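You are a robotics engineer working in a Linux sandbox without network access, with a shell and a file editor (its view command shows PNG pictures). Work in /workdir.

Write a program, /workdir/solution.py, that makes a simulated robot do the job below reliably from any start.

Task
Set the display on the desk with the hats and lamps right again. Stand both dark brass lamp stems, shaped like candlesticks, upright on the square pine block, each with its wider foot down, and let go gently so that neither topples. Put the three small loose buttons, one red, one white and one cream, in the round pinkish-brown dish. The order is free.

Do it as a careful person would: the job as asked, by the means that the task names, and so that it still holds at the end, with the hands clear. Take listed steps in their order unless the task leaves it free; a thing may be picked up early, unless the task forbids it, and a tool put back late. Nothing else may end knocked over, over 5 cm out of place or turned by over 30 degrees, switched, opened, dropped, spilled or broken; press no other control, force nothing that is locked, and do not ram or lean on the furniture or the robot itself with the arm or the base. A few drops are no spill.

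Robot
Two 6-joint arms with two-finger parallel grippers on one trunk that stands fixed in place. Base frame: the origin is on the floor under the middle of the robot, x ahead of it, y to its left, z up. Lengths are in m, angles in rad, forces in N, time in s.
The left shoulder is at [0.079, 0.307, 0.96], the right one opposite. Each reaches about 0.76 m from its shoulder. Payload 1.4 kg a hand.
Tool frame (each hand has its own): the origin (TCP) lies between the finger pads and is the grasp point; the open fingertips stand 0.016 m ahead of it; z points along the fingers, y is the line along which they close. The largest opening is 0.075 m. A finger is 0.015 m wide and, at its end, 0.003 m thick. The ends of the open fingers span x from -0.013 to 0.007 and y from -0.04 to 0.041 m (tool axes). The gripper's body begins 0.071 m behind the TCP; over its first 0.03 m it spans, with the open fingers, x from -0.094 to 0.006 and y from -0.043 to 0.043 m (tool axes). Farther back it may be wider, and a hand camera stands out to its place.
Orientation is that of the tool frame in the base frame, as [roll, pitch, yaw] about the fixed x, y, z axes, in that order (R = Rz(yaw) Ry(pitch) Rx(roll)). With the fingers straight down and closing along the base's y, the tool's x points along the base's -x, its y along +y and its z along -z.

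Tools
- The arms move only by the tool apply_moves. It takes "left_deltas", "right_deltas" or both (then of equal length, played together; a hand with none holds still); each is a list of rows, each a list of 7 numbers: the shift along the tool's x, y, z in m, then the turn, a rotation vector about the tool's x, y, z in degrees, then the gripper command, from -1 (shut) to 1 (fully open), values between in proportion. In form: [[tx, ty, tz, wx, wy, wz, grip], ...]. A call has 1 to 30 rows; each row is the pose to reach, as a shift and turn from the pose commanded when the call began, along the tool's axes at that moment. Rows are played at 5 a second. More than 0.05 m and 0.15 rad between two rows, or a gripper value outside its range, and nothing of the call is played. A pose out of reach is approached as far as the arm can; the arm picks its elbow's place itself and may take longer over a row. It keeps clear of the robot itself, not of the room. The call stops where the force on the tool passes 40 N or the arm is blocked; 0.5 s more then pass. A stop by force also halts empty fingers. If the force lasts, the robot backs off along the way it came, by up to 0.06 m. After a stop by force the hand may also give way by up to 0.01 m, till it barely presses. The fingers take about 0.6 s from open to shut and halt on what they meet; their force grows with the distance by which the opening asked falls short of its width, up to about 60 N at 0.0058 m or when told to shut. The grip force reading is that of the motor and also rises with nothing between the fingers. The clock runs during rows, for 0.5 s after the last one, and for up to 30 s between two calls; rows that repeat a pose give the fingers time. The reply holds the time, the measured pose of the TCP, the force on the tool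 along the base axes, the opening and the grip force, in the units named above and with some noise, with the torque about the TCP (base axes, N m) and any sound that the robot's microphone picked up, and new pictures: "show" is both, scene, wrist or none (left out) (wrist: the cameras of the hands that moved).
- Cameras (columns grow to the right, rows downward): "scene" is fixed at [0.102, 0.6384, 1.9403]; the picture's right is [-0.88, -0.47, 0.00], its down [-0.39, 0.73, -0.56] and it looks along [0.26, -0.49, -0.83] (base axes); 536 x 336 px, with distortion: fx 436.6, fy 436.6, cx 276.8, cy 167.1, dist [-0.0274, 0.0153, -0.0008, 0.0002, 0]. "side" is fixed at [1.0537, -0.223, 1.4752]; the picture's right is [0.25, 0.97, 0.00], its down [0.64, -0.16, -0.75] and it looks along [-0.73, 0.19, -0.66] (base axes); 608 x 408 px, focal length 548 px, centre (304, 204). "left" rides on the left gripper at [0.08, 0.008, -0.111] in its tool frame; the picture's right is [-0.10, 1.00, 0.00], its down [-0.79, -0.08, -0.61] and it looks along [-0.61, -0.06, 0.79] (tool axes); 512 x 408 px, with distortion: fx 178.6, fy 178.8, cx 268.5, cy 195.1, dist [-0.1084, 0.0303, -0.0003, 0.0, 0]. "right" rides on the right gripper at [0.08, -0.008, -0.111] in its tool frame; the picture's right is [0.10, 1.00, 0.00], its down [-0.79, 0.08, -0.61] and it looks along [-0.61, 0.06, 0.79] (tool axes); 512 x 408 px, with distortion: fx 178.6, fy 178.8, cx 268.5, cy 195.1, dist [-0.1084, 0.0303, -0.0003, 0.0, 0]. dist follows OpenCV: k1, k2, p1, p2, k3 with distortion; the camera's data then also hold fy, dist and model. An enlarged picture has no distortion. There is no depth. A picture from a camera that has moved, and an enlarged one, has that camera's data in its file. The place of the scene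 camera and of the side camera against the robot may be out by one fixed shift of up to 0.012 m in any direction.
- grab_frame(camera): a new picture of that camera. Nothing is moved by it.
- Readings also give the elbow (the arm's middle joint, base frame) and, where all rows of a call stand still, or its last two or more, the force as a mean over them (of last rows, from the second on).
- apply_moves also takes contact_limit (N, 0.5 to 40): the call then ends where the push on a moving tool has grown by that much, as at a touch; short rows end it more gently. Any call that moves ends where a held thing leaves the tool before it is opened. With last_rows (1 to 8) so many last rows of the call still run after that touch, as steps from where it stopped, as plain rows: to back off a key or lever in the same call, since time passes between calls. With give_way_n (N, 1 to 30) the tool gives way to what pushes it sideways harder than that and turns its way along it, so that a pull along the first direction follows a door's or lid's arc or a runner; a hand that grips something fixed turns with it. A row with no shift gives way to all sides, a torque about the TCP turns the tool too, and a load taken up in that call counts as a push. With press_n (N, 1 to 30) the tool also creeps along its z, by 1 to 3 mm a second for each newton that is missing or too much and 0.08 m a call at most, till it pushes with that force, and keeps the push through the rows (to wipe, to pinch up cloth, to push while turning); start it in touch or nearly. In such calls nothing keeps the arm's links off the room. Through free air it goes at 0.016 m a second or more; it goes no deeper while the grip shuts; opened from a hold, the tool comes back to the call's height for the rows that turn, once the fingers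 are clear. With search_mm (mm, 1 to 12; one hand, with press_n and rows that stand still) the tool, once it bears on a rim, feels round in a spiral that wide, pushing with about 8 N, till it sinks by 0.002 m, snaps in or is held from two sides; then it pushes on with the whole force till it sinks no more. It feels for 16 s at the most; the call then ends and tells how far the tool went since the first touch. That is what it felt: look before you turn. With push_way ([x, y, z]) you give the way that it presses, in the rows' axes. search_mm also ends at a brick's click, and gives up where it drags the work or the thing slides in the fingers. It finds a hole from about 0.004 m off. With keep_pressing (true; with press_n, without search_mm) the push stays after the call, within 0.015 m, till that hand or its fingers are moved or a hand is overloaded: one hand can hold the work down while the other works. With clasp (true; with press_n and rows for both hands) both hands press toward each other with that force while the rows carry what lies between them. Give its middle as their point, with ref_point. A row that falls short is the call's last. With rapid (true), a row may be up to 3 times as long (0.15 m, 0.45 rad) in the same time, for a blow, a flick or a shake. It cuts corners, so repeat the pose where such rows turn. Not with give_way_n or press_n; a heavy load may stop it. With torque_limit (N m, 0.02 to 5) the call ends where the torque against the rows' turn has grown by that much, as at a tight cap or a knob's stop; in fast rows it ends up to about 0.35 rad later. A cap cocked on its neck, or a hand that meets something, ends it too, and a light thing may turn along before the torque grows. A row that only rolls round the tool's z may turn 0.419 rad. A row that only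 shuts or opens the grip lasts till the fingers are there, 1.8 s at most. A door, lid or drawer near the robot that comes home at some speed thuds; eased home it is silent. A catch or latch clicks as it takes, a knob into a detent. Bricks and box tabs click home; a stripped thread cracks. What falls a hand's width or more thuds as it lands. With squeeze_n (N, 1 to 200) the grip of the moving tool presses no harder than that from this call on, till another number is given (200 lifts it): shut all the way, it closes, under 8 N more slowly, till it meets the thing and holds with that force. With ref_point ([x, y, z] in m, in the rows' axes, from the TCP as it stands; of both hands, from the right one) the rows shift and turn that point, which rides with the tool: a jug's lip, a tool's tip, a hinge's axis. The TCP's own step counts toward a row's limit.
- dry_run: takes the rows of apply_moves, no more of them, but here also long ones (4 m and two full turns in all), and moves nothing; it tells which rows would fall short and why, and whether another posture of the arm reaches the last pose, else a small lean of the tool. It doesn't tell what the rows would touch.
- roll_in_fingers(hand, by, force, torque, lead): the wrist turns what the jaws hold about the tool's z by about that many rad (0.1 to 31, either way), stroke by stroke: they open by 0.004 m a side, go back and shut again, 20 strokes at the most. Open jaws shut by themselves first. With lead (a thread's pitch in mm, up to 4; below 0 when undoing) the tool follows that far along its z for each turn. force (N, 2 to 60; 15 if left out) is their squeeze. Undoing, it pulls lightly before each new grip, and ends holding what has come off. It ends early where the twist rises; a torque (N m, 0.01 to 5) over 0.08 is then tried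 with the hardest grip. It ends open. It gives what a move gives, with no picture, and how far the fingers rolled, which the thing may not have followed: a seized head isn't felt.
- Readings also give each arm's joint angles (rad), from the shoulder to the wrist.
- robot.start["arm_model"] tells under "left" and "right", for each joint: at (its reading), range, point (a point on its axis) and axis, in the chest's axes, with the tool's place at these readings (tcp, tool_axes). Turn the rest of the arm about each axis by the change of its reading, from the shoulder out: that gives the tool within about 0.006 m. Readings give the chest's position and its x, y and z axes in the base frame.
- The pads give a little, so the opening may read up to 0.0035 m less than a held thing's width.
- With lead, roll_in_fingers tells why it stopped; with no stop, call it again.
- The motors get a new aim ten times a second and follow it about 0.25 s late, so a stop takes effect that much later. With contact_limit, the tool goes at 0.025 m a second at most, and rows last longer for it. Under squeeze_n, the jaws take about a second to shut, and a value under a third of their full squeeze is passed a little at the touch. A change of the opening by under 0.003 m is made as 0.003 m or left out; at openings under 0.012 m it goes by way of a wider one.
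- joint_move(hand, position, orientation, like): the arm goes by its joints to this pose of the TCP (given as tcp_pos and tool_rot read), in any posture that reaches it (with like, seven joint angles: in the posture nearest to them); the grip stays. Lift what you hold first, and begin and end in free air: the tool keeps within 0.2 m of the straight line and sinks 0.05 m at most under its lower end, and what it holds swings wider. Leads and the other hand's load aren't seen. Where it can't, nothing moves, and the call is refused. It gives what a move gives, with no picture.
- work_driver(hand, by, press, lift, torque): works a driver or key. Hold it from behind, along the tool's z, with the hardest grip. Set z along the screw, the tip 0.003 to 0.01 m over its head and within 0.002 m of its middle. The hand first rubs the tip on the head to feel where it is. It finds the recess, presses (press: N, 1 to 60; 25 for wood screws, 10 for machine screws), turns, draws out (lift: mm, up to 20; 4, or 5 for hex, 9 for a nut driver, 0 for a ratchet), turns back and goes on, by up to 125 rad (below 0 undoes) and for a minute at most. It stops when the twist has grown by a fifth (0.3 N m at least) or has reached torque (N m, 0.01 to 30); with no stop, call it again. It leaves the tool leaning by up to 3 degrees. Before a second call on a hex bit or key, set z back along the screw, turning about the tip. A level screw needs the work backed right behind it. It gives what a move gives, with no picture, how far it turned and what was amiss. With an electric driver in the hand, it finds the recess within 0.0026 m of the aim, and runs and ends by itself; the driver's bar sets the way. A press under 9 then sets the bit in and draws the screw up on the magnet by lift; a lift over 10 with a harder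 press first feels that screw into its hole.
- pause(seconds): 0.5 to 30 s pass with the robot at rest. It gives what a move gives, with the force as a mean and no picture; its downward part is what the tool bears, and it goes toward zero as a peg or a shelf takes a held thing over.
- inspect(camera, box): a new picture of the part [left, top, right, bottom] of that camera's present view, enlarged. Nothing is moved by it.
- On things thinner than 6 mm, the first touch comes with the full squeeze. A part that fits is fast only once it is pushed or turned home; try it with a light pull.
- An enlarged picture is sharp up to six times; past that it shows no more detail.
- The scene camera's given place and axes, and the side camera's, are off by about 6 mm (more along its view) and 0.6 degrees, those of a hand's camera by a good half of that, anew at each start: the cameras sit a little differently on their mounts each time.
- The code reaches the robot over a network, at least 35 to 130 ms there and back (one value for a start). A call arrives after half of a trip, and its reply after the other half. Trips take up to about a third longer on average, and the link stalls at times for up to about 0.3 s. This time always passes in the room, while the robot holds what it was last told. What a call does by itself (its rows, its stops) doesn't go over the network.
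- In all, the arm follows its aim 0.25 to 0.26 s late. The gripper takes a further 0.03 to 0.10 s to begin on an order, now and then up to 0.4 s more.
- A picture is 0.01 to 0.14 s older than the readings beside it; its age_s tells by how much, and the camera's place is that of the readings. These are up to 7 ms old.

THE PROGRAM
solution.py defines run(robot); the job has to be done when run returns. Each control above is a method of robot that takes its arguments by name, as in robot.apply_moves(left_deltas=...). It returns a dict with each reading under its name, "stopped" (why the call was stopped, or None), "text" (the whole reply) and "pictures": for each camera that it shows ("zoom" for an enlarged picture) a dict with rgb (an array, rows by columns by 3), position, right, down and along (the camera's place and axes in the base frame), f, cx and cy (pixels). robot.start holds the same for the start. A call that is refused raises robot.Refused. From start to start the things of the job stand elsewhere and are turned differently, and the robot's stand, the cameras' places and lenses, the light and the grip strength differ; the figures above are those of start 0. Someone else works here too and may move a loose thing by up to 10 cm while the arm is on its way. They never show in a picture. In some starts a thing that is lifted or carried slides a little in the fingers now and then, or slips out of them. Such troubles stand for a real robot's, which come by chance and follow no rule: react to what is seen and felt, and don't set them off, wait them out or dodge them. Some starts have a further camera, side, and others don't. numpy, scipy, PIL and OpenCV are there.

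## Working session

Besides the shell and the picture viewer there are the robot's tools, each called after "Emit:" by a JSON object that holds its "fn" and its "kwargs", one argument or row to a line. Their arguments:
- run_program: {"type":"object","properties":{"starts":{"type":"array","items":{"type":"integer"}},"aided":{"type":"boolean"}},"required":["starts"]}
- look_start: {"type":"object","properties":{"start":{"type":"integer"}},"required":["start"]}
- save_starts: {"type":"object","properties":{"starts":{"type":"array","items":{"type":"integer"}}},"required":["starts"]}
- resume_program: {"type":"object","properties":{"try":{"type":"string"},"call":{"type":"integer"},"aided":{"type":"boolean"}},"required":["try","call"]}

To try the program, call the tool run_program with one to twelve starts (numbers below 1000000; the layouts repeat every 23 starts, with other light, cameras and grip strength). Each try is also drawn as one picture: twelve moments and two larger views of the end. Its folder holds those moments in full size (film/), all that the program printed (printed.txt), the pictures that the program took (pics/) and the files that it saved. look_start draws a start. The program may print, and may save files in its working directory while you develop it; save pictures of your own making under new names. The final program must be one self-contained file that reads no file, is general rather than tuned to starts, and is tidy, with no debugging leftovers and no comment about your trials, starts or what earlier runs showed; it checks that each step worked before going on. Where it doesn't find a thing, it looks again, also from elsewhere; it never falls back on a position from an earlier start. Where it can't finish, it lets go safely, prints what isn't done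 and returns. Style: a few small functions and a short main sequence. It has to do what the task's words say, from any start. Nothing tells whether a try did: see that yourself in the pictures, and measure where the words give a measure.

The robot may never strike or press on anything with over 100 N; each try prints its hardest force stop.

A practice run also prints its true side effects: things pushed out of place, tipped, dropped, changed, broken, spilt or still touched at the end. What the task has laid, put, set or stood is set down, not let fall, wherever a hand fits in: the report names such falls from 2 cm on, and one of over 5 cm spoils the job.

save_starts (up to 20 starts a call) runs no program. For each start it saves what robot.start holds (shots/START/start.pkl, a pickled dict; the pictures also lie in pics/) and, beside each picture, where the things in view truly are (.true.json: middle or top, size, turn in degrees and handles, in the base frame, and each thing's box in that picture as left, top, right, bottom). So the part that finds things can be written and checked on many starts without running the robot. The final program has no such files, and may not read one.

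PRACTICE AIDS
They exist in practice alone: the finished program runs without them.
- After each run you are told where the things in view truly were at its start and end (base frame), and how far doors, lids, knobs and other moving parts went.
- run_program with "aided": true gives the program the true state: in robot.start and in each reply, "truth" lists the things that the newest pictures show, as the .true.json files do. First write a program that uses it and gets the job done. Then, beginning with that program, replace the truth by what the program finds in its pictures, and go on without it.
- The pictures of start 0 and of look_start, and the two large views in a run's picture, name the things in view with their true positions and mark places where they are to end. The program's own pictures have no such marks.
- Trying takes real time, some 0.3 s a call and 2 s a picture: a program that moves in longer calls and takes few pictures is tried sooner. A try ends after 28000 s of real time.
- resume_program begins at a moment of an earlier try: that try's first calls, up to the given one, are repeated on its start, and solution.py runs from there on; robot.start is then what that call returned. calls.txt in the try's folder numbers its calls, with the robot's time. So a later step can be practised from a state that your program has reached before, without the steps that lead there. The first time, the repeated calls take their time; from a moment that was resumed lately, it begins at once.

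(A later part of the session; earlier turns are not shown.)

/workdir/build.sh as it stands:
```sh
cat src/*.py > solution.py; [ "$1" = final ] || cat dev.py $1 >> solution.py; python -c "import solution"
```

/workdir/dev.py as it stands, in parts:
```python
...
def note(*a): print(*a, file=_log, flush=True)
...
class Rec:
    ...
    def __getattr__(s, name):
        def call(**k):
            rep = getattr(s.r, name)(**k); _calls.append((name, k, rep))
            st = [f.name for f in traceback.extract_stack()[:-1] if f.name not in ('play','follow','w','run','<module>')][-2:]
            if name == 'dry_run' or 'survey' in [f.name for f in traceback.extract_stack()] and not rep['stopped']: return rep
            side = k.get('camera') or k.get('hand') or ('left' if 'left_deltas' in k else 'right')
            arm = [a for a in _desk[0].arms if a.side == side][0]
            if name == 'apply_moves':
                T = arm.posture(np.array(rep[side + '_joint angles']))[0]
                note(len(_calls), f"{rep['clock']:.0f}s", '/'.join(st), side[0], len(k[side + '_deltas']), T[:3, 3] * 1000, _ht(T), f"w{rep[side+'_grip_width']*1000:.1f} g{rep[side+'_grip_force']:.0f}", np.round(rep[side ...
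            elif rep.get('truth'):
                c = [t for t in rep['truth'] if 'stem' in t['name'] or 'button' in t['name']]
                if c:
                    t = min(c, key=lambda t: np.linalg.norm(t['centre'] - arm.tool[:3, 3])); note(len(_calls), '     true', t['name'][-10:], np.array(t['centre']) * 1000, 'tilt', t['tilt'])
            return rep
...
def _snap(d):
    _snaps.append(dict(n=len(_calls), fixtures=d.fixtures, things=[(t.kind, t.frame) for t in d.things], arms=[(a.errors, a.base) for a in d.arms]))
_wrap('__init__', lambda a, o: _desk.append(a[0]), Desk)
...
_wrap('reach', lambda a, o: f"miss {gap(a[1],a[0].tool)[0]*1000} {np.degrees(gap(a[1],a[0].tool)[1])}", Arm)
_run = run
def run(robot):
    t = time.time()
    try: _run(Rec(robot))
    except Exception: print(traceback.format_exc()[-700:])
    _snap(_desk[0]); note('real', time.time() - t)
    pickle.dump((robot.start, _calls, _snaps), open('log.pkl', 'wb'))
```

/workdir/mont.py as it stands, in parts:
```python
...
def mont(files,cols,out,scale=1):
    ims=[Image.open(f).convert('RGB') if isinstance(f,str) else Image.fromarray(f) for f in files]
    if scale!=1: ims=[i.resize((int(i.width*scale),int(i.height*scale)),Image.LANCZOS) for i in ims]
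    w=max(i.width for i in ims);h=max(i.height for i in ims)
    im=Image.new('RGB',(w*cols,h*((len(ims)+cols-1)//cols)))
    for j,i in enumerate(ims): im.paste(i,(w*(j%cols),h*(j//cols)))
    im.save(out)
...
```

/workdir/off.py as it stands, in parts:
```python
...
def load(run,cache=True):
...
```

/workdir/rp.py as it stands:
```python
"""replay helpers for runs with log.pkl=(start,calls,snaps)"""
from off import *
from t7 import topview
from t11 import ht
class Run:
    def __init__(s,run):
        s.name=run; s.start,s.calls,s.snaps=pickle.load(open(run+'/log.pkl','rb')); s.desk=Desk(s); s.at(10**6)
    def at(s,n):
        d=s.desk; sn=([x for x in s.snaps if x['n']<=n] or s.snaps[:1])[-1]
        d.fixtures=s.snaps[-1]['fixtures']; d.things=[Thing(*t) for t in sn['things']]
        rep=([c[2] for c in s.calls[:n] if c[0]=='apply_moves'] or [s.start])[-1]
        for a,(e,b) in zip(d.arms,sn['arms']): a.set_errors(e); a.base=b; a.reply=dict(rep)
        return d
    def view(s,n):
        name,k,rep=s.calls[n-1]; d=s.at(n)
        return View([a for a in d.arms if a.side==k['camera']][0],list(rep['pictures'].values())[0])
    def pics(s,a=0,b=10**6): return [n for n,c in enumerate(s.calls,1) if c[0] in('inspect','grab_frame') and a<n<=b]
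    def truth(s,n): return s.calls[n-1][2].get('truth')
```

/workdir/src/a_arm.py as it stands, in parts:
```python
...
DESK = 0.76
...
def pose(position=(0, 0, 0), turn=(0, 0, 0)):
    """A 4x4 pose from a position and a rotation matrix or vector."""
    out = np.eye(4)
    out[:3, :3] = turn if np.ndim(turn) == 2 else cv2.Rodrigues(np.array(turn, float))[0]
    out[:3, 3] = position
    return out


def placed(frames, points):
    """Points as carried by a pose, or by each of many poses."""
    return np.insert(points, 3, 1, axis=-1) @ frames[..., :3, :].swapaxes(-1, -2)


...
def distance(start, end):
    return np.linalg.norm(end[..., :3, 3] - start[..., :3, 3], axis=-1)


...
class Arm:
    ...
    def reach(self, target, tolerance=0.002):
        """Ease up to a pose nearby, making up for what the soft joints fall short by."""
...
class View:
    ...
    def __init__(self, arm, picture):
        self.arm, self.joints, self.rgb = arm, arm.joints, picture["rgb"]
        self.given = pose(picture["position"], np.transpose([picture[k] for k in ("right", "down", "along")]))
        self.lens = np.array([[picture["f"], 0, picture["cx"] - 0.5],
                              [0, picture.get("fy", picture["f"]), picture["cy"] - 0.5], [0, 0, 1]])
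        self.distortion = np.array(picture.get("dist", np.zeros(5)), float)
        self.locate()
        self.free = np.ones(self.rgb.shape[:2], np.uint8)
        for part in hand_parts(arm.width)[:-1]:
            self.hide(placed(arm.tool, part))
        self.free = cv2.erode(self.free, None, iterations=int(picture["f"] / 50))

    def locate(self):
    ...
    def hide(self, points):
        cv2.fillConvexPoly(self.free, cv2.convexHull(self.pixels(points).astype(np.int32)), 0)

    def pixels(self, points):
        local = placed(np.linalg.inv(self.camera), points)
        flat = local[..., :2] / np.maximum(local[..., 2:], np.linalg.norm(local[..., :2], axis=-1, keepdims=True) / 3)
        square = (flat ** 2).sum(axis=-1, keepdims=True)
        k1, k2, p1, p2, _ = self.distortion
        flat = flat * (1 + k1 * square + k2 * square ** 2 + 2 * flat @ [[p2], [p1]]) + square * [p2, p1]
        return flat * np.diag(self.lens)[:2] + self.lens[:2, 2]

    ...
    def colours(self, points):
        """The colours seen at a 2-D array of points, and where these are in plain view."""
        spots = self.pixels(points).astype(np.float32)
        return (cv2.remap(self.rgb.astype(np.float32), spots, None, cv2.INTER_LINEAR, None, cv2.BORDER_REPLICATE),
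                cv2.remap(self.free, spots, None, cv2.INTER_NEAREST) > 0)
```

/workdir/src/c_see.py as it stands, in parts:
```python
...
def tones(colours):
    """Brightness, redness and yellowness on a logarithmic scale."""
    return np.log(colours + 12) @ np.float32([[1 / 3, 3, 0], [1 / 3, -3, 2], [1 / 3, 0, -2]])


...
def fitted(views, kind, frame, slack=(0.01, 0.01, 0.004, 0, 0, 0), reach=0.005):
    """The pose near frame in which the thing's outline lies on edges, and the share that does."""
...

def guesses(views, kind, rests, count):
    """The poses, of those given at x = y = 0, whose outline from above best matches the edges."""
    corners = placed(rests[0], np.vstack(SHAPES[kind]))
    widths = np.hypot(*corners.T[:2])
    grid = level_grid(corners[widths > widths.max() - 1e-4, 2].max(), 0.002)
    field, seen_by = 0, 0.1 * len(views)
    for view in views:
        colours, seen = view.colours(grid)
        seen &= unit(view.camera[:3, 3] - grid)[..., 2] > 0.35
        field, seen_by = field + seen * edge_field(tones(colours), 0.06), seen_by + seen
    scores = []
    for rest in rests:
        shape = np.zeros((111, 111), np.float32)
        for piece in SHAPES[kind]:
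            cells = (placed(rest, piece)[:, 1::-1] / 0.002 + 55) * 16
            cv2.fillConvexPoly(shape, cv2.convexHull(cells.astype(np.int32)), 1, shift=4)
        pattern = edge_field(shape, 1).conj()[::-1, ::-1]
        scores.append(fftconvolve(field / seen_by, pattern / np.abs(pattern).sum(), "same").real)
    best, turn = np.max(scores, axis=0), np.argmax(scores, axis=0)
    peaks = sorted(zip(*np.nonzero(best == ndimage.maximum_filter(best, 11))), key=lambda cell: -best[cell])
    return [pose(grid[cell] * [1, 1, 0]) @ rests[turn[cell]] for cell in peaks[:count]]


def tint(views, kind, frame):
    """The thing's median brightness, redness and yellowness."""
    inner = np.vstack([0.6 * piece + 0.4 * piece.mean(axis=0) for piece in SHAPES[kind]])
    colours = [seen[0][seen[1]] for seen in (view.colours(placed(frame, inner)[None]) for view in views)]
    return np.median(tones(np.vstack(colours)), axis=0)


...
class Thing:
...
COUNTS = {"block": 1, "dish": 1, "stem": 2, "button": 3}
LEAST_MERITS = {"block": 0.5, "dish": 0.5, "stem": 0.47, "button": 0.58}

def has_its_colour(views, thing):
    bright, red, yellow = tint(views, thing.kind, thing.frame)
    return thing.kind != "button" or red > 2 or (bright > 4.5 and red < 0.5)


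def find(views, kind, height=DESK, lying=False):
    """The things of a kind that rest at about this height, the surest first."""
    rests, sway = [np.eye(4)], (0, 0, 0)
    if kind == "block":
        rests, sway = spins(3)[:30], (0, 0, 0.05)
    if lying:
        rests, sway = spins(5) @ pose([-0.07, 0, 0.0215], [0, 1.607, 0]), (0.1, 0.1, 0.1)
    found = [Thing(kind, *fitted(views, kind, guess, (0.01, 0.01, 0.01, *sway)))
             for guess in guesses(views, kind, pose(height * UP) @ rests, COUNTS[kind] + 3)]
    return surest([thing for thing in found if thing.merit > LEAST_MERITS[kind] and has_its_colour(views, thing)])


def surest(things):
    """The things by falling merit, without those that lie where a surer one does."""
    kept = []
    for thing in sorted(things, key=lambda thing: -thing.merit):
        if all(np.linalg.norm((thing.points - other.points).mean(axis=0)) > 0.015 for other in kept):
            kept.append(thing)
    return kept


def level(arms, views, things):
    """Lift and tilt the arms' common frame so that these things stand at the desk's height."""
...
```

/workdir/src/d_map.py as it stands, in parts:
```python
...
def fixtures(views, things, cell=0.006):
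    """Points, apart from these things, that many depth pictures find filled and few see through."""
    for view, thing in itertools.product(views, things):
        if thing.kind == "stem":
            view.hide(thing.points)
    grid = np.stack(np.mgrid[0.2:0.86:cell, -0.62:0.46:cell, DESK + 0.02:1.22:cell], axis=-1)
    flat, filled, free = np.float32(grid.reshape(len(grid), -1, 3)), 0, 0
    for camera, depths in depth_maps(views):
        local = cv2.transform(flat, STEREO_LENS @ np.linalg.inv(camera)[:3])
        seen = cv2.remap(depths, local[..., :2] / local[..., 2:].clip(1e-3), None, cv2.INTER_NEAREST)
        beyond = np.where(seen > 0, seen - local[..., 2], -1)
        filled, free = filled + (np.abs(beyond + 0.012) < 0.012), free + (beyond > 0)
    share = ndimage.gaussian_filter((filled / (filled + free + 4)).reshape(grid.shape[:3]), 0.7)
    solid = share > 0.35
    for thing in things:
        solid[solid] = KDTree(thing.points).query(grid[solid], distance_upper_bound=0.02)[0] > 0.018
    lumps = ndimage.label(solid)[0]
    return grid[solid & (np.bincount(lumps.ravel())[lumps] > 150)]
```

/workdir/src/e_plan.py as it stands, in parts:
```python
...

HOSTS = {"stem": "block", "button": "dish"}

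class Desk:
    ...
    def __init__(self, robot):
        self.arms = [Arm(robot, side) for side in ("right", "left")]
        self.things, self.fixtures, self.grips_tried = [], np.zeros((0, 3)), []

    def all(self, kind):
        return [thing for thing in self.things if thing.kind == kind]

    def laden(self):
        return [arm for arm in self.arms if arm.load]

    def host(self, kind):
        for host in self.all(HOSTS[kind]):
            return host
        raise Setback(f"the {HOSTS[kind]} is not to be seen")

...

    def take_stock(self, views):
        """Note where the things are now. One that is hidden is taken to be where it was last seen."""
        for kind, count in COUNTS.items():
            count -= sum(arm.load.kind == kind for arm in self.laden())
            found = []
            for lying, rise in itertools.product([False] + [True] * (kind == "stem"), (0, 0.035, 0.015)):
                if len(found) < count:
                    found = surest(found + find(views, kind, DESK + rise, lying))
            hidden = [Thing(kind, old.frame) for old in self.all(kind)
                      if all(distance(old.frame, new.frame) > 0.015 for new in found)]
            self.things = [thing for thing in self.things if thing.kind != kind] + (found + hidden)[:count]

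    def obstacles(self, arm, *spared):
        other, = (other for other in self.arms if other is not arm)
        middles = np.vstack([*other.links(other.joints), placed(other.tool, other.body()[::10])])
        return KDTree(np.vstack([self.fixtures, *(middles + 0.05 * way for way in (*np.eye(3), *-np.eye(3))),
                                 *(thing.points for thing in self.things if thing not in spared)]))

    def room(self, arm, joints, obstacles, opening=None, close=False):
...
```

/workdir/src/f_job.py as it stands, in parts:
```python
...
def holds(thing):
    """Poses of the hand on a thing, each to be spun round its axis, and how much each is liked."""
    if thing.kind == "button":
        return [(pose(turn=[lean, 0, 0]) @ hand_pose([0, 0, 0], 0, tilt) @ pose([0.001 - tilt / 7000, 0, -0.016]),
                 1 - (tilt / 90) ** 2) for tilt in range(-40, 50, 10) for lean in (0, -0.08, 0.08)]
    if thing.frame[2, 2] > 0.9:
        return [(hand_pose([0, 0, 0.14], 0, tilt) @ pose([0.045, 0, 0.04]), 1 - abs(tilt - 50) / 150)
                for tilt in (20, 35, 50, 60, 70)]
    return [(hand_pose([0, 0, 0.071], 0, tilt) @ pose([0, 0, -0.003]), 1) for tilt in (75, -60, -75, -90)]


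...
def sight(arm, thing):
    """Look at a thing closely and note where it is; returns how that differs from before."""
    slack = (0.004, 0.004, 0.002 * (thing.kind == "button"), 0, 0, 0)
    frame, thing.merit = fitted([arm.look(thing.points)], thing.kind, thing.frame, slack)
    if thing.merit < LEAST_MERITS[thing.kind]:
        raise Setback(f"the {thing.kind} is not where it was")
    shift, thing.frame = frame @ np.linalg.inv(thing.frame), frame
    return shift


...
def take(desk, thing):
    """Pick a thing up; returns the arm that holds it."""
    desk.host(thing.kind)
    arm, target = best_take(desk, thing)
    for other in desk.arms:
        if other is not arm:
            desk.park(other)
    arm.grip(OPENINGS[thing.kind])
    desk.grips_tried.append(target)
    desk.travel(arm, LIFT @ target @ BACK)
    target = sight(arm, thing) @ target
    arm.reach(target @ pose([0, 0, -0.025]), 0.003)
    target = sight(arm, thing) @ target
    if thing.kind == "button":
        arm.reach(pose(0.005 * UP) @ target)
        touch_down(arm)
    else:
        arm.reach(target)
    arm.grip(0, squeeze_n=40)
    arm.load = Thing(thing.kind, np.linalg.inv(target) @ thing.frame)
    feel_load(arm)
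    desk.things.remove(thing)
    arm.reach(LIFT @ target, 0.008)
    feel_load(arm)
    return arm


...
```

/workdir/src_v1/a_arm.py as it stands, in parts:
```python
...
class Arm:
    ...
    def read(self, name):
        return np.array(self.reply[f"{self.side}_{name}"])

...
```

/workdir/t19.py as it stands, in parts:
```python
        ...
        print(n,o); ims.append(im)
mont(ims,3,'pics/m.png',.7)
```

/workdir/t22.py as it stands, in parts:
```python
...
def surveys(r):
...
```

```bash
cd /workdir && cat > t24.py <<'EOF'
from t22 import *
import inspect, off
src=open('src/c_see.py').read(); src=src[src.index('def guesses'):src.index('def tint')].replace('def guesses','def guesses2').replace('[pose(grid[cell] * [1, 1, 0]) @ rests[turn[cell]] for','[(best[cell],pose(grid[cell] * [1, 1, 0]) @ rests[turn[cell]]) for')
exec(src)
def sets():
  for run in sys.argv[1:]:
    if '006' in run:
        arms,views,T=load(run)
        for kinds in (["block"], ["block", "stem", "button"]): level(list(arms.values()), views, [thing for kind in kinds for thing in find(views, kind)[:COUNTS[kind]]])
        yield run,views,T
    else:
        r=Run(run); S=surveys(r)
        for ns in ([S[0],S[-1]] if len(S)>1 else S): yield run,[r.view(n) for n in ns],list({t['name']:t for n in ns for t in r.truth(n) or []}.values())
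for run,views,T in sets():
    offs=find(views,'block')[0].frame[:2,3]-[t for t in T if 'pine' in t['name']][0]['centre'][:2]; o=''
    for s,g in guesses2(views,'button',[pose([0,0,DESK])],8):
        b=Thing('button',*fitted(views,'button',g,(.01,.01,.01,0,0,0)))
        true=[t['name'][0].upper() for t in T if 'button' in t['name'] and np.linalg.norm(b.frame[:2,3]-offs-t['centre'][:2])<.015]
        if true or has_its_colour(views,b): o+=f" {true[0] if true else 'p'}{s:.2f}/{b.merit:.2f}"+('' if true else f'z{(b.frame[2,3]-DESK)*1000:.0f}')
        else: o+=' -'
    print(run[5:],len(views),o)
EOF
OMP_NUM_THREADS=1 python t24.py runs/006_* > o1.txt 2>&1 & OMP_NUM_THREADS=1 python t24.py runs/007_start3 runs/008_start* 2>&1; wait; cat o1.txt
```

```text
007_start3 26  C0.64/0.79 R0.58/0.60 W0.57/0.71 - p0.33/0.40z0 - - -
008_start0 28  W0.66/0.85 C0.55/0.83 R0.48/0.74 - p0.36/0.51z2 - - -
008_start0 16  R0.69/0.75 W0.53/0.79 C0.49/0.81 - - - - p0.20/0.49z3
008_start11 28  R0.71/0.61 C0.69/0.86 W0.52/0.72 - p0.31/0.44z2 - - -
008_start14 27  W0.60/0.80 R0.54/0.65 C0.47/0.76 p0.39/0.52z1 - - - -
008_start14 8  W0.77/0.85 C0.72/0.85 p0.50/0.63z5 - - - - p0.29/0.56z5
008_start15 28  W0.66/0.78 R0.64/0.69 C0.57/0.76 p0.49/0.62z4 p0.31/0.48z-1 - - -
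008_start15 16  R0.63/0.71 C0.50/0.67 W0.40/0.66 p0.26/0.52z0 p0.21/0.37z4 - p0.19/0.37z1 -
006_start0 26  W0.66/0.85 C0.56/0.84 R0.47/0.73 - p0.37/0.50z2 - - -
006_start1 26  R0.77/0.60 W0.71/0.78 C0.66/0.81 - - - p0.28/0.41z-1 -
006_start11 26  R0.76/0.65 C0.71/0.89 W0.52/0.72 - p0.34/0.48z1 - - -
006_start14 26  R0.58/0.66 W0.56/0.75 C0.48/0.78 p0.41/0.53z0 - - - -
006_start15 26  W0.70/0.74 R0.66/0.70 C0.56/0.76 p0.48/0.58z5 - p0.33/0.57z-1 - -
006_start21 26  W0.75/0.89 R0.68/0.68 C0.51/0.77 - p0.32/0.44z-1 - - -
006_start4 26  W0.64/0.79 R0.63/0.71 C0.63/0.77 p0.45/0.62z4 - - - -
006_start7 26  R0.74/0.75 W0.60/0.79 p0.37/0.57z-1 - C0.30/0.68 p0.25/0.44z0 - -
```

```bash
cd /workdir && cat > t25.py <<'EOF'
from t22 import *
ims=[]
for run in sys.argv[1:]:
    r=Run(run); ns=surveys(r)[0]; views=[r.view(n) for n in ns]
    f=find(views,'button')
    for b in f[:4]:
        zs=[v for v in views if v.colours(b.frame[None,None,:3,3])[1].all()]
        v=max(zs,key=lambda v:v.lens[0,0]/distance(v.camera,b.frame)); p=v.pixels(b.frame[:3,3]).astype(int)
        im=cv2.resize(cv2.getRectSubPix(v.rgb,(150,150),(float(p[0]),float(p[1])))[::-1,::-1],(300,300)); cv2.circle(im,(150,150),45,(0,255,0),1)
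        cv2.putText(im,f'{b.merit:.2f} {b.frame[:2,3]}',(5,20),0,.6,(0,255,0),2); ims.append(im)
    while len(ims)%4: ims.append(0*ims[0])
mont(ims,4,'pics/m.png')
EOF
sed -i 's/"stem": 0.47, "button": 0.58/"stem": 0.47, "button": 0.48/' src/c_see.py; OMP_NUM_THREADS=1 python t25.py runs/008_start0 runs/008_start14 runs/008_start15
```

```text
(no output)
```

View /workdir/pics/m.png

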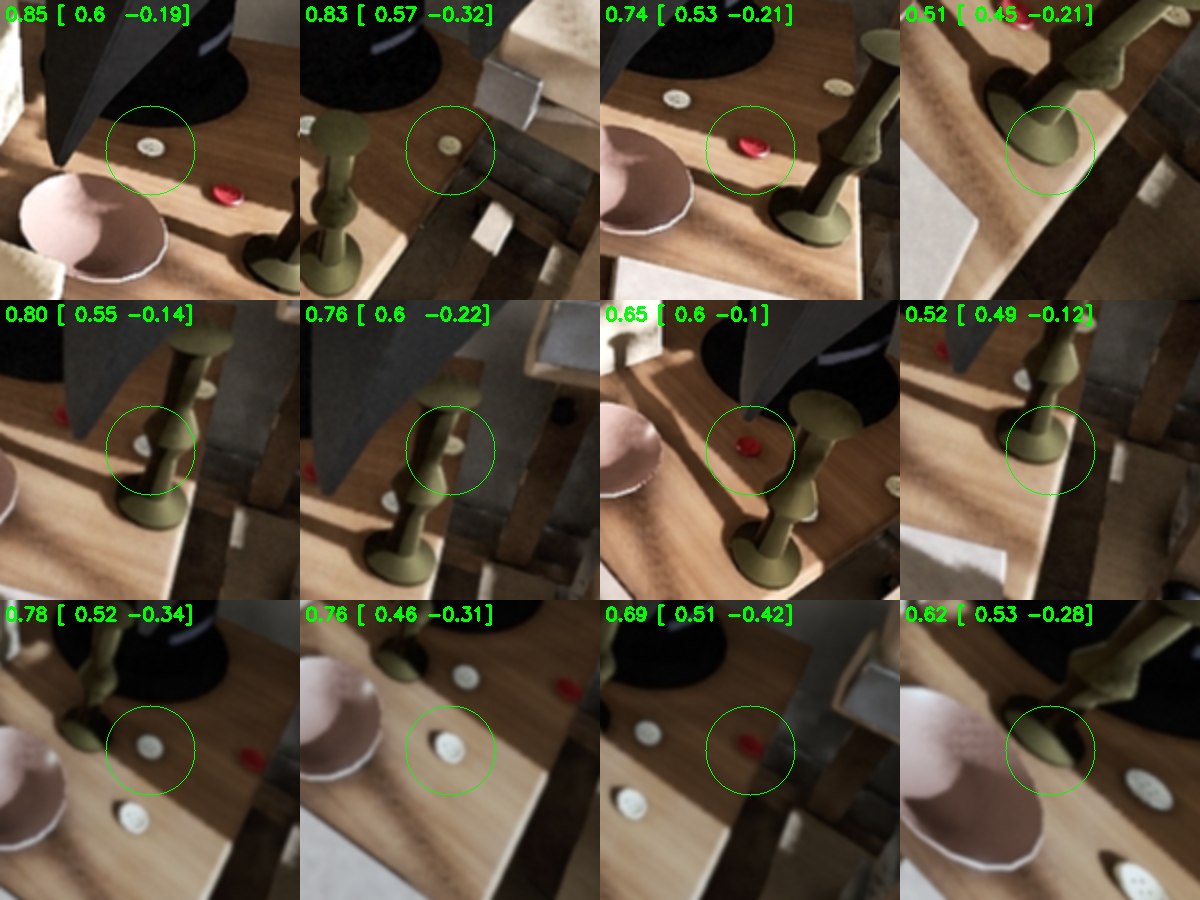

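```bash
cd /workdir && python - <<'EOF'
def sub(p,*pairs):
    s=open(p).read()
    for a,b in pairs:
        assert s.count(a)==1,(p,a,s.count(a)); s=s.replace(a,b)
    open(p,'w').write(s)
open('ed.py','w').write('''def sub(p,*pairs):
    p='/workdir/'+p; s=open(p).read()
    for a,b in pairs:
        assert s.count(a)==1,(p,a,s.count(a)); s=s.replace(a,b)
    open(p,'w').write(s)
''')
sub('src/a_arm.py',('''        self.free = cv2.erode(self.free, None, iterations=int(picture["f"] / 50))
''',''),('''        cv2.fillConvexPoly(self.free, cv2.convexHull(self.pixels(points).astype(np.int32)), 0)
''','''        """Leave out the part of the picture that a thing with these points covers."""
        hull = cv2.convexHull(self.pixels(points).astype(np.int32))
        cv2.fillConvexPoly(self.free, hull, 0)
        cv2.polylines(self.free, [hull], True, 0, thickness=int(self.lens[0, 0] / 25))
'''))
sub('src/d_map.py',('''    for view, thing in itertools.product(views, things):
        if thing.kind == "stem":
            view.hide(thing.points)
''',''))
sub('src/c_see.py',('''LEAST_MERITS = {"block": 0.5, "dish": 0.5, "stem": 0.47, "button": 0.48}
''',''),('thing.merit > LEAST_MERITS[kind] and','thing.merit > 0.45 and'),
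('''    return thing.kind != "button" or red > 2 or (bright > 4.5 and red < 0.5)
''','''    return {"button": red > 1.8 or (bright > 4.3 and red < 0.55), "stem": yellow > 0.25}.get(thing.kind, True)
'''),
('''    return np.median(tones(np.vstack(colours)), axis=0)''','''    return np.median(tones(np.vstack([*colours, np.zeros(3)])), axis=0)'''))
s=open('src/e_plan.py').read(); a=s.index('    def take_stock'); b=s.index('    def obstacles(')
s=s[:a]+'''    def take_stock(self, views):
        """Note where the things are now. One that is hidden is taken to be where it was last seen."""
        for view, arm in itertools.product(views, self.laden()):
            view.hide(placed(arm.tool, arm.load.points))
        for kind, count in COUNTS.items():
            count -= sum(arm.load.kind == kind for arm in self.laden())
            found = [thing for lying in {False, kind == "stem"} for rise in RISES[kind]
                     for thing in find(views, kind, DESK + rise, lying)]
            for thing, blank in itertools.product(found, self.blanks):
                thing.merit *= 0.85 if distance(thing.frame, blank) < 0.01 else 1
            found = surest(found)[:count]
            for view, thing in itertools.product(views, found if kind == "stem" else []):
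                view.hide(thing.points)
            hidden = [Thing(kind, old.frame) for old in self.all(kind)
                      if all(distance(old.frame, new.frame) > 0.015 for new in found)]
            self.things = [thing for thing in self.things if thing.kind != kind] + (found + hidden)[:count]

'''+s[b:]
s=s.replace('''        self.things, self.fixtures, self.grips_tried = [], np.zeros((0, 3)), []
''','''        self.things, self.fixtures = [], np.zeros((0, 3))
        self.grips_tried = []
        self.blanks = []  # where a thing seemed to be but could not be got at
''').replace('''HOSTS = {''','''RISES = {"block": [0], "dish": [0], "stem": [0, 0.015, 0.035], "button": [0, 0.015, 0.035]}
HOSTS = {''')
open('src/e_plan.py','w').write(s)
sub('src/f_job.py',('thing.merit < LEAST_MERITS[thing.kind]','thing.merit < (0.65 if thing.kind == "button" else 0.45)'),
('''    desk.host(thing.kind)
    arm, target''','''    desk.blanks.append(thing.frame)
    arm, target'''),
('''    if thing.kind == "button":
        arm.reach(pose(0.005''','''    desk.blanks.pop()
    if thing.kind == "button":
        arm.reach(pose(0.005'''))
EOF
cat > t26.py <<'EOF'
from t22 import *
for run in sys.argv[1:]:
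    r=Run(run); S=surveys(r)
    for ns in S[:2]:
        d=r.at(ns[-1]+1); views=[r.view(n) for n in ns]; d.things=[]; t=time.time()
        d.take_stock(views); t=time.time()-t
        print(run,len(ns),' '.join(f"{t.kind[:2]}{'L'*int(t.frame[2,2]<.5)} {t.merit:.2f}z{(t.frame[2,3]-DESK)*1000:.0f}" for t in d.things),'|',[f'{b.merit:.2f}z{(b.frame[2,3]-DESK)*1000:.0f}' for b in surest([b for z in RISES['button'] for b in find(views,'button',DESK+z)])[3:]],f'{t:.0f}s')
EOF
OMP_NUM_THREADS=1 python t26.py runs/007_start3 runs/008_start*; sh build.sh
```

```text
runs/007_start3 26 bl 0.67z1 di 0.70z-3 st 0.74z-1 st 0.63z-0 bu 0.78z-0 bu 0.75z-0 bu 0.72z-0 | ['0.60z9', '0.57z16', '0.56z34', '0.49z14'] 18s
runs/008_start0 28 bl 0.82z1 di 0.77z-1 st 0.79z-0 st 0.73z1 bu 0.92z-0 bu 0.90z-0 bu 0.83z-0 | ['0.68z16', '0.54z35', '0.49z-4'] 20s
runs/008_start0 16 bl 0.80z1 di 0.75z-1 st 0.75z35 st 0.74z35 bu 0.81z4 bu 0.80z4 bu 0.74z2 | ['0.67z-5', '0.55z29', '0.50z37'] 12s
runs/008_start11 28 bl 0.75z1 di 0.69z-2 st 0.82z-1 st 0.64z1 bu 0.86z1 bu 0.82z1 bu 0.61z-3 | ['0.53z34', '0.49z17', '0.49z12', '0.46z12'] 20s
runs/008_start14 27 bl 0.77z1 di 0.78z-1 st 0.74z-2 st 0.70z1 bu 0.91z-1 bu 0.89z-3 bu 0.71z1 | ['0.68z18', '0.48z37'] 21s
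runs/008_start14 9 bl 0.73z-0 di 0.74z-2 st 0.68z0 stL 0.52z58 bu 0.81z3 bu 0.81z14 bu 0.81z-5 | ['0.78z2', '0.74z6', '0.71z11', '0.59z16', '0.57z36', '0.55z43', '0.47z32', '0.46z32'] 9s
runs/008_start15 28 bl 0.66z1 di 0.63z-2 st 0.74z-1 st 0.56z3 bu 0.78z0 bu 0.76z-0 bu 0.69z-1 | ['0.48z-0', '0.47z30', '0.46z12'] 24s
runs/008_start15 16 bl 0.60z1 di 0.61z-2 st 0.67z35 st 0.54z-1 bu 0.76z-0 bu 0.72z-1 bu 0.68z-2 | ['0.56z-2', '0.51z38', '0.47z12'] 14s
```

```bash
cd /workdir && python - <<'EOF'
from ed import sub
sub('src/e_plan.py',('''            for thing, blank in itertools.product(found, self.blanks):
                thing.merit *= 0.85 if distance(thing.frame, blank) < 0.01 else 1
''','''            for thing in found:
                thing.merit *= self.likelihood(thing)
'''),('''            count -= sum(arm.load.kind == kind for arm in self.laden())
''','''            if kind == "button" and self.laden():
                continue  # too small to be sure of in one hand's pictures
            count -= sum(arm.load.kind == kind for arm in self.laden())
'''),('''    def take_stock(''','''    def likelihood(self, thing):
        """Under 1 for a find that rests on neither desk nor block, or where one was sought in vain."""
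        lowest = min(thing.points, key=lambda point: point[2])
        on_block = any(np.abs(placed(np.linalg.inv(block.frame), lowest)).max() < 0.067 for block in self.all("block"))
        afloat = abs(lowest[2] - DESK - 0.035 * on_block) > 0.008
        return 0.75 ** afloat * 0.85 ** sum(distance(thing.frame, blank) < 0.01 for blank in self.blanks)

    def take_stock('''))
sub('src/c_see.py',('.mean(axis=0)) > 0.015 for','.mean(axis=0)) > 0.018 for'))
sub('dev.py',("if f.name not in ('play','follow','w','run','<module>')","if f.name not in ('play','follow','w','run','<module>','_run_code')"),
("fixtures=d.fixtures, things","loads=[a.load and (a.load.kind, a.load.frame) for a in d.arms], fixtures=d.fixtures, things"),
("_run = run\n","_run = run\n_print = print\ndef print(*a, **k):\n    _print(*a, **k)\n    if not k: note('PRINT', *a)\n"))
sub('rp.py',("        return d\n","        for a,l in zip(d.arms,sn.get('loads',[None,None])): a.load=l and Thing(*l)\n        return d\n"))
EOF
sh build.sh; OMP_NUM_THREADS=1 python t26.py runs/008_start14
```

```text
runs/008_start14 27 bl 0.77z1 di 0.58z-1 st 0.74z-2 st 0.70z1 bu 0.91z-1 bu 0.89z-3 bu 0.71z1 | ['0.68z18', '0.48z37'] 23s
runs/008_start14 9 bl 0.73z-0 di 0.56z-2 st 0.68z0 stL 0.48z23 bu 0.81z3 bu 0.81z-5 bu 0.78z2 | ['0.71z11', '0.57z36', '0.55z43', '0.47z32', '0.46z32'] 9s
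```

Emit:
{"fn": "run_program", "kwargs": {
  "starts": [2,6,8,9,10,11,14,18],
  "aided": true
}}

```text
start 2: the program ran to its end; ended at 587 s after 303 calls; force stops 0; side effects: none; picture: runs/009_start2/film.png
truly, at the start (base frame, m): tarnished brass stem middle [0.539, 0.149, 0.832], turned 56.0 degrees; pine lamp plinth middle [0.456, 0.067, 0.777], turned -135.0 degrees; tarnished brass stem middle [0.439, -0.175, 0.832], turned -27.0 degrees; red button middle [0.525, -0.199, 0.762], turned 9.0 degrees; pin dish middle [0.505, -0.097, 0.772], turned 52.0 degrees; white button middle [0.488, -0.247, 0.762], turned -70.0 degrees; cream button middle [0.537, -0.282, 0.762], turned -11.0 degrees; needle book middle [0.368, -0.056, 0.767], turned -125.0 degrees; sketch pad middle [0.347, -0.573, 0.959], turned -127.0 degrees; black felt cloche middle [0.679, -0.226, 0.835], turned -135.0 degrees
truly, at the end (base frame, m): tarnished brass stem middle [0.494, 0.066, 0.867], turned 47.0 degrees; pine lamp plinth middle [0.456, 0.067, 0.777], turned -135.0 degrees; tarnished brass stem middle [0.427, 0.061, 0.867], turned 38.0 degrees; red button middle [0.513, -0.099, 0.766], turned 23.0 degrees; pin dish middle [0.505, -0.097, 0.772], turned 52.0 degrees; white button middle [0.487, -0.25, 0.762], turned -76.0 degrees; cream button middle [0.537, -0.282, 0.762], turned -11.0 degrees; needle book middle [0.368, -0.056, 0.767], turned -125.0 degrees; sketch pad middle [0.347, -0.573, 0.959], turned -127.0 degrees; black felt cloche middle [0.679, -0.226, 0.835], turned -135.0 degrees
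truly, parts that move: desk drawer three slides from 0 (shut) to 287 (open) mm: 0 at the start, 0 to 0 on the way, 0 at the end
Looking again: there is no room to put the button down
Looking again: there is no room to put the button down
Looking again: there is no room to put the button down
Looking again: there is no room to put the button down
Looking again: there is no room to put the button down
Looking again: there is no room to put the button down
Looking again: there is no room to put the button down
Looking again: there is no room to put the button down
Looking again: there is no room to put the button down
Looking again: there is no room to put the button down
Not done: only 1 of 3 buttons are in place at the dish

start 6: the program ran to its end; ended at 679 s after 371 calls; force stops 0; side effects: needle book tipped; needle book on the floor; needle book was pushed out of place; lamp plinth was pushed out of place; picture: runs/009_start6/film.png
truly, at the start (base frame, m): tarnished brass stem middle [0.528, 0.087, 0.832], turned 45.0 degrees; pine lamp plinth middle [0.456, -0.004, 0.777], turned -135.0 degrees; tarnished brass stem middle [0.422, -0.204, 0.832], turned 133.0 degrees; red button middle [0.537, -0.355, 0.762], turned 105.0 degrees; pin dish middle [0.49, -0.132, 0.772], turned -135.0 degrees; white button middle [0.541, -0.231, 0.762], turned -124.0 degrees; cream button middle [0.436, -0.274, 0.762], turned -114.0 degrees; needle book middle [0.368, -0.127, 0.767], turned -125.0 degrees; candle bulb middle [0.653, -0.074, 1.107], turned -135.0 degrees; tapered stone lamp middle [0.653, -0.074, 0.912], turned -135.0 degrees; black felt cloche middle [0.679, -0.297, 0.835], turned -135.0 degrees; sketch pad middle [0.346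, -0.643, 0.959], turned -127.0 degrees
truly, at the end (base frame, m): tarnished brass stem middle [0.338, -0.073, 0.867], turned -18.0 degrees; pine lamp plinth middle [0.351, -0.107, 0.777], turned -119.0 degrees; tarnished brass stem middle [0.355, -0.146, 0.867], turned -172.0 degrees; red button middle [0.497, -0.137, 0.766], turned -100.0 degrees; pin dish middle [0.487, -0.139, 0.772], turned -128.0 degrees; white button middle [0.48, -0.15, 0.769], turned 163.0 degrees; cream button middle [0.48, -0.128, 0.769], turned -103.0 degrees; candle bulb middle [0.658, -0.073, 1.107], turned -132.0 degrees; black felt cloche middle [0.679, -0.297, 0.835], turned -135.0 degrees; tapered stone lamp middle [0.658, -0.073, 0.912], turned -132.0 degrees; sketch pad middle [0.346, -0.643, 0.959], turned -127.0 degrees
truly, parts that move: desk drawer three slides from 0 (shut) to 287 (open) mm: 0 at the start, 0 to 0 on the way, 0 at the end
Looking again: stopped in row 4 (left hand): the held thing left the tool; the commanded pose is now the measured one
Looking again: the block is not where it was
Looking again: the block is not where it was
Looking again: the block is not where it was
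Looking again: the left hand is held up
Looking again: the block is not where it was
Looking again: the button is not where it was
Looking again: stopped in row 5 (right hand): the arm was blocked (forearm on something outside); the commanded pose is now the measured one
Looking again: there is no room to put the button down
Not done: only 2 of 3 buttons are in place at the dish

start 8: the program ran to its end; ended at 705 s after 354 calls; force stops 0; side effects: none; picture: runs/009_start8/film.png
truly, at the start (base frame, m): tarnished brass stem middle [0.528, 0.077, 0.832], turned -69.0 degrees; pine lamp plinth middle [0.421, 0.032, 0.777], turned -135.0 degrees; tarnished brass stem middle [0.403, -0.184, 0.832], turned 102.0 degrees; red button middle [0.495, -0.209, 0.762], turned 36.0 degrees; pin dish middle [0.455, -0.097, 0.772], turned -135.0 degrees; white button middle [0.548, -0.349, 0.762], turned 95.0 degrees; cream button middle [0.441, -0.231, 0.762], turned 22.0 degrees; sketch pad middle [0.311, -0.608, 0.959], turned -127.0 degrees; needle book middle [0.332, -0.092, 0.767], turned -125.0 degrees; black felt cloche middle [0.643, -0.262, 0.835], turned -135.0 degrees; yellow cloth roll middle [0.668, -0.477, 1.125], turned -135.0 degrees; candle bulb middle [0.618, -0.038, 1.107], turned -135.0 degrees; tapered stone lamp middle [0.618, -0.038, 0.912], turned -135.0 degrees; bare shade frame middle [0.705, 0.238, 1.061], turned -135.0 degrees
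truly, at the end (base frame, m): tarnished brass stem middle [0.462, 0.025, 0.867], turned -65.0 degrees; pine lamp plinth middle [0.421, 0.032, 0.777], turned -135.0 degrees; tarnished brass stem middle [0.388, 0.028, 0.867], turned 166.0 degrees; red button middle [0.463, -0.095, 0.766], turned -68.0 degrees; pin dish middle [0.455, -0.096, 0.772], turned -135.0 degrees; white button middle [0.551, -0.347, 0.762], turned 97.0 degrees; cream button middle [0.445, -0.083, 0.766], turned -18.0 degrees; sketch pad middle [0.311, -0.608, 0.959], turned -127.0 degrees; needle book middle [0.332, -0.092, 0.767], turned -125.0 degrees; black felt cloche middle [0.644, -0.261, 0.835], turned -135.0 degrees; yellow cloth roll middle [0.668, -0.477, 1.125], turned -135.0 degrees; candle bulb middle [0.618, -0.038, 1.107], turned -135.0 degrees; tapered stone lamp middle [0.618, -0.038, 0.912], turned -135.0 degrees; bare shade frame middle [0.705, 0.238, 1.061], turned -135.0 degrees
truly, parts that move: desk drawer three slides from 0 (shut) to 287 (open) mm: 0 at the start, 0 to 0 on the way, 0 at the end
Looking again: stopped in row 1 (right hand): the held thing left the tool; the commanded pose is now the measured one
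Looking again: there is no room to put the button down
Looking again: there is no room to put the button down
Looking again: there is no room to put the button down
Looking again: there is no room to put the button down
Looking again: there is no room to put the button down
Looking again: there is no room to put the button down
Looking again: there is no room to put the button down
Looking again: there is no room to put the button down
Looking again: there is no room to put the button down
Not done: only 2 of 3 buttons are in place at the dish

start 9: the program ran to its end; ended at 367 s after 210 calls; force stops 0; side effects: none; picture: runs/009_start9/film.png
truly, at the start (base frame, m): tarnished brass stem middle [0.629, 0.161, 0.832], turned -103.0 degrees; pine lamp plinth middle [0.491, 0.032, 0.777], turned -135.0 degrees; tarnished brass stem middle [0.463, -0.176, 0.832], turned -108.0 degrees; red button middle [0.548, -0.224, 0.762], turned 39.0 degrees; pin dish middle [0.525, -0.097, 0.772], turned -135.0 degrees; white button middle [0.6, -0.129, 0.762], turned 154.0 degrees; cream button middle [0.576, -0.176, 0.762], turned -152.0 degrees; needle book middle [0.403, -0.092, 0.767], turned -125.0 degrees; sketch pad middle [0.382, -0.608, 0.959], turned -127.0 degrees; black felt cloche middle [0.714, -0.262, 0.835], turned -135.0 degrees; candle bulb middle [0.689, -0.038, 1.107], turned -135.0 degrees; tapered stone lamp middle [0.689, -0.038, 0.912], turned -135.0 degrees
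truly, at the end (base frame, m): tarnished brass stem middle [0.534, 0.026, 0.867], turned -115.0 degrees; pine lamp plinth middle [0.491, 0.032, 0.777], turned -135.0 degrees; tarnished brass stem middle [0.464, 0.025, 0.867], turned -34.0 degrees; red button middle [0.515, -0.112, 0.766], turned 95.0 degrees; pin dish middle [0.526, -0.096, 0.772], turned -132.0 degrees; white button middle [0.541, -0.096, 0.766], turned 147.0 degrees; cream button middle [0.519, -0.085, 0.766], turned -129.0 degrees; needle book middle [0.403, -0.092, 0.767], turned -125.0 degrees; sketch pad middle [0.382, -0.608, 0.959], turned -127.0 degrees; black felt cloche middle [0.714, -0.262, 0.835], turned -135.0 degrees; candle bulb middle [0.689, -0.038, 1.107], turned -135.0 degrees; tapered stone lamp middle [0.689, -0.038, 0.912], turned -135.0 degrees
truly, parts that move: desk drawer three slides from 0 (shut) to 287 (open) mm: 0 at the start, 0 to 0 on the way, 0 at the end; desk drawer two slides from 0 (shut) to 287 (open) mm: 0 at the start, 0 to 0 on the way, 0 at the end

start 10: the program ran to its end; ended at 594 s after 305 calls; force stops 0; side effects: none; picture: runs/009_start10/film.png
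truly, at the start (base frame, m): tarnished brass stem middle [0.624, 0.197, 0.832], turned -69.0 degrees; pine lamp plinth middle [0.456, 0.067, 0.777], turned -135.0 degrees; tarnished brass stem middle [0.506, -0.18, 0.832], turned 53.0 degrees; red button middle [0.483, -0.255, 0.762], turned -46.0 degrees; pin dish middle [0.49, -0.061, 0.772], turned -135.0 degrees; white button middle [0.579, -0.125, 0.762], turned 117.0 degrees; cream button middle [0.54, -0.304, 0.762], turned -77.0 degrees; needle book middle [0.368, -0.056, 0.767], turned -125.0 degrees; sketch pad middle [0.347, -0.573, 0.959], turned -127.0 degrees; black felt cloche middle [0.679, -0.226, 0.835], turned -135.0 degrees; candle bulb middle [0.653, -0.003, 1.107], turned -135.0 degrees; tapered stone lamp middle [0.653, -0.003, 0.912], turned -135.0 degrees
truly, at the end (base frame, m): tarnished brass stem middle [0.5, 0.061, 0.867], turned -84.0 degrees; pine lamp plinth middle [0.456, 0.067, 0.777], turned -135.0 degrees; tarnished brass stem middle [0.43, 0.06, 0.867], turned 97.0 degrees; red button middle [0.489, -0.263, 0.762], turned -26.0 degrees; pin dish middle [0.49, -0.061, 0.772], turned -135.0 degrees; white button middle [0.501, -0.064, 0.766], turned 86.0 degrees; cream button middle [0.54, -0.304, 0.762], turned -77.0 degrees; needle book middle [0.368, -0.056, 0.767], turned -125.0 degrees; sketch pad middle [0.347, -0.573, 0.959], turned -127.0 degrees; black felt cloche middle [0.679, -0.226, 0.835], turned -135.0 degrees; candle bulb middle [0.653, -0.003, 1.107], turned -135.0 degrees; tapered stone lamp middle [0.653, -0.003, 0.912], turned -135.0 degrees
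truly, parts that move: desk drawer three slides from 0 (shut) to 287 (open) mm: 0 at the start, 0 to 0 on the way, 0 at the end
Looking again: there is no room to put the button down
Looking again: there is no room to put the button down
Looking again: there is no room to put the button down
Looking again: there is no room to put the button down
Looking again: there is no room to put the button down
Looking again: there is no room to put the button down
Looking again: there is no room to put the button down
Looking again: there is no room to put the button down
Looking again: there is no room to put the button down
Looking again: there is no room to put the button down
Not done: only 1 of 3 buttons are in place at the dish

start 11: the program ran to its end; ended at 666 s after 354 calls; force stops 0; side effects: none; picture: runs/009_start11/film.png
truly, at the start (base frame, m): tarnished brass stem middle [0.67, -0.013, 0.832], turned -47.0 degrees; pine lamp plinth middle [0.456, -0.074, 0.777], turned -135.0 degrees; tarnished brass stem middle [0.426, -0.325, 0.832], turned 145.0 degrees; red button middle [0.564, -0.276, 0.762], turned 49.0 degrees; pin dish middle [0.49, -0.203, 0.772], turned -135.0 degrees; white button middle [0.523, -0.425, 0.762], turned 103.0 degrees; cream button middle [0.541, -0.317, 0.762], turned -63.0 degrees; needle book middle [0.368, -0.198, 0.767], turned -125.0 degrees; candle bulb middle [0.653, -0.144, 1.107], turned -135.0 degrees; tapered stone lamp middle [0.653, -0.144, 0.912], turned -135.0 degrees; black felt cloche middle [0.679, -0.368, 0.835], turned -135.0 degrees; sketch pad middle [0.346, -0.714, 0.959], turned -127.0 degrees
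truly, at the end (base frame, m): tarnished brass stem middle [0.497, -0.077, 0.867], turned -46.0 degrees; pine lamp plinth middle [0.456, -0.074, 0.777], turned -135.0 degrees; tarnished brass stem middle [0.421, -0.073, 0.867], turned -178.0 degrees; red button middle [0.499, -0.204, 0.766], turned 18.0 degrees; pin dish middle [0.49, -0.203, 0.772], turned -134.0 degrees; white button middle [0.524, -0.426, 0.762], turned 92.0 degrees; cream button middle [0.475, -0.196, 0.766], turned -46.0 degrees; needle book middle [0.368, -0.198, 0.767], turned -125.0 degrees; candle bulb middle [0.653, -0.144, 1.107], turned -135.0 degrees; tapered stone lamp middle [0.653, -0.144, 0.912], turned -135.0 degrees; black felt cloche middle [0.679, -0.368, 0.835], turned -135.0 degrees; sketch pad middle [0.346, -0.714, 0.959], turned -127.0 degrees
truly, parts that move: desk drawer three slides from 0 (shut) to 287 (open) mm: 0 at the start, 0 to 0 on the way, 0 at the end
Looking again: the block is not where it was
Looking again: there is no room to take the stem
Looking again: the dish is not where it was
Looking again: the dish is not where it was
Looking again: the button is not where it was
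Looking again: there is no room to put the button down
Looking again: there is no room to put the button down
Looking again: there is no room to put the button down
Looking again: there is no room to put the button down
Looking again: there is no room to put the button down
Not done: only 2 of 3 buttons are in place at the dish

start 14: the program ran to its end; ended at 882 s after 423 calls; force stops 0; side effects: none; picture: runs/009_start14/film.png
truly, at the start (base frame, m): tarnished brass stem middle [0.654, 0.172, 0.832], turned 6.0 degrees; pine lamp plinth middle [0.527, 0.138, 0.777], turned -135.0 degrees; tarnished brass stem middle [0.513, -0.124, 0.832], turned 59.0 degrees; red button middle [0.61, -0.11, 0.762], turned -114.0 degrees; pin dish middle [0.561, 0.009, 0.772], turned -135.0 degrees; white button middle [0.557, -0.151, 0.762], turned 40.0 degrees; cream button middle [0.6, -0.229, 0.762], turned -100.0 degrees; needle book middle [0.438, 0.014, 0.767], turned -125.0 degrees; sketch pad middle [0.417, -0.502, 0.959], turned -127.0 degrees
truly, at the end (base frame, m): tarnished brass stem middle [0.563, 0.136, 0.867], turned 32.0 degrees; pine lamp plinth middle [0.527, 0.138, 0.777], turned -135.0 degrees; tarnished brass stem middle [0.488, 0.139, 0.867], turned 105.0 degrees; red button middle [0.568, 0.008, 0.766], turned -105.0 degrees; pin dish middle [0.56, 0.009, 0.772], turned -134.0 degrees; white button middle [0.554, 0.021, 0.769], turned 176.0 degrees; cream button middle [0.6, -0.229, 0.762], turned -100.0 degrees; needle book middle [0.438, 0.014, 0.767], turned -125.0 degrees; sketch pad middle [0.417, -0.502, 0.959], turned -127.0 degrees
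truly, parts that move: desk drawer three slides from 0 (shut) to 287 (open) mm: 0 at the start, 0 to 0 on the way, 0 at the end
Looking again: there is no room to take the button
Looking again: there is no room to take the button
Looking again: there is no room to take the button
Looking again: there is no room to take the button
Looking again: there is no room to take the button
Looking again: there is no room to take the button
Looking again: there is no room to take the button
Looking again: there is no room to take the button
Looking again: there is no room to take the button
Looking again: there is no room to take the button
Not done: only 2 of 3 buttons are in place at the dish

start 18: the program ran to its end; ended at 644 s after 339 calls; force stops 0; side effects: none; picture: runs/009_start18/film.png
truly, at the start (base frame, m): tarnished brass stem middle [0.609, 0.096, 0.832], turned -164.0 degrees; pine lamp plinth middle [0.456, -0.003, 0.777], turned -135.0 degrees; tarnished brass stem middle [0.46, -0.243, 0.832], turned -107.0 degrees; red button middle [0.516, -0.216, 0.762], turned -145.0 degrees; pin dish middle [0.49, -0.132, 0.772], turned -135.0 degrees; white button middle [0.503, -0.285, 0.762], turned -137.0 degrees; cream button middle [0.511, -0.353, 0.762], turned 18.0 degrees; needle book middle [0.368, -0.127, 0.767], turned -125.0 degrees; sketch pad middle [0.347, -0.643, 0.959], turned -127.0 degrees; black felt cloche middle [0.679, -0.297, 0.835], turned -135.0 degrees; candle bulb middle [0.653, -0.073, 1.107], turned -135.0 degrees
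truly, at the end (base frame, m): tarnished brass stem middle [0.492, -0.004, 0.867], turned -179.0 degrees; pine lamp plinth middle [0.456, -0.003, 0.777], turned -135.0 degrees; tarnished brass stem middle [0.427, -0.008, 0.867], turned -63.0 degrees; red button middle [0.504, -0.132, 0.766], turned 3.0 degrees; pin dish middle [0.493, -0.13, 0.772], turned -135.0 degrees; white button middle [0.484, -0.118, 0.766], turned -118.0 degrees; cream button middle [0.51, -0.355, 0.762], turned 21.0 degrees; needle book middle [0.368, -0.127, 0.767], turned -125.0 degrees; sketch pad middle [0.347, -0.643, 0.959], turned -127.0 degrees; black felt cloche middle [0.679, -0.297, 0.835], turned -135.0 degrees; candle bulb middle [0.653, -0.073, 1.107], turned -135.0 degrees
truly, parts that move: desk drawer three slides from 0 (shut) to 287 (open) mm: 0 at the start, 0 to 0 on the way, 0 at the end
Looking again: there is no room to put the button down
Looking again: there is no room to put the button down
Looking again: there is no room to put the button down
Looking again: there is no room to put the button down
Looking again: there is no room to put the button down
Looking again: there is no room to put the button down
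Looking again: there is no room to put the button down
Looking again: there is no room to put the button down
Looking again: there is no room to put the button down
Looking again: there is no room to put the button down
Not done: only 2 of 3 buttons are in place at the dish
```

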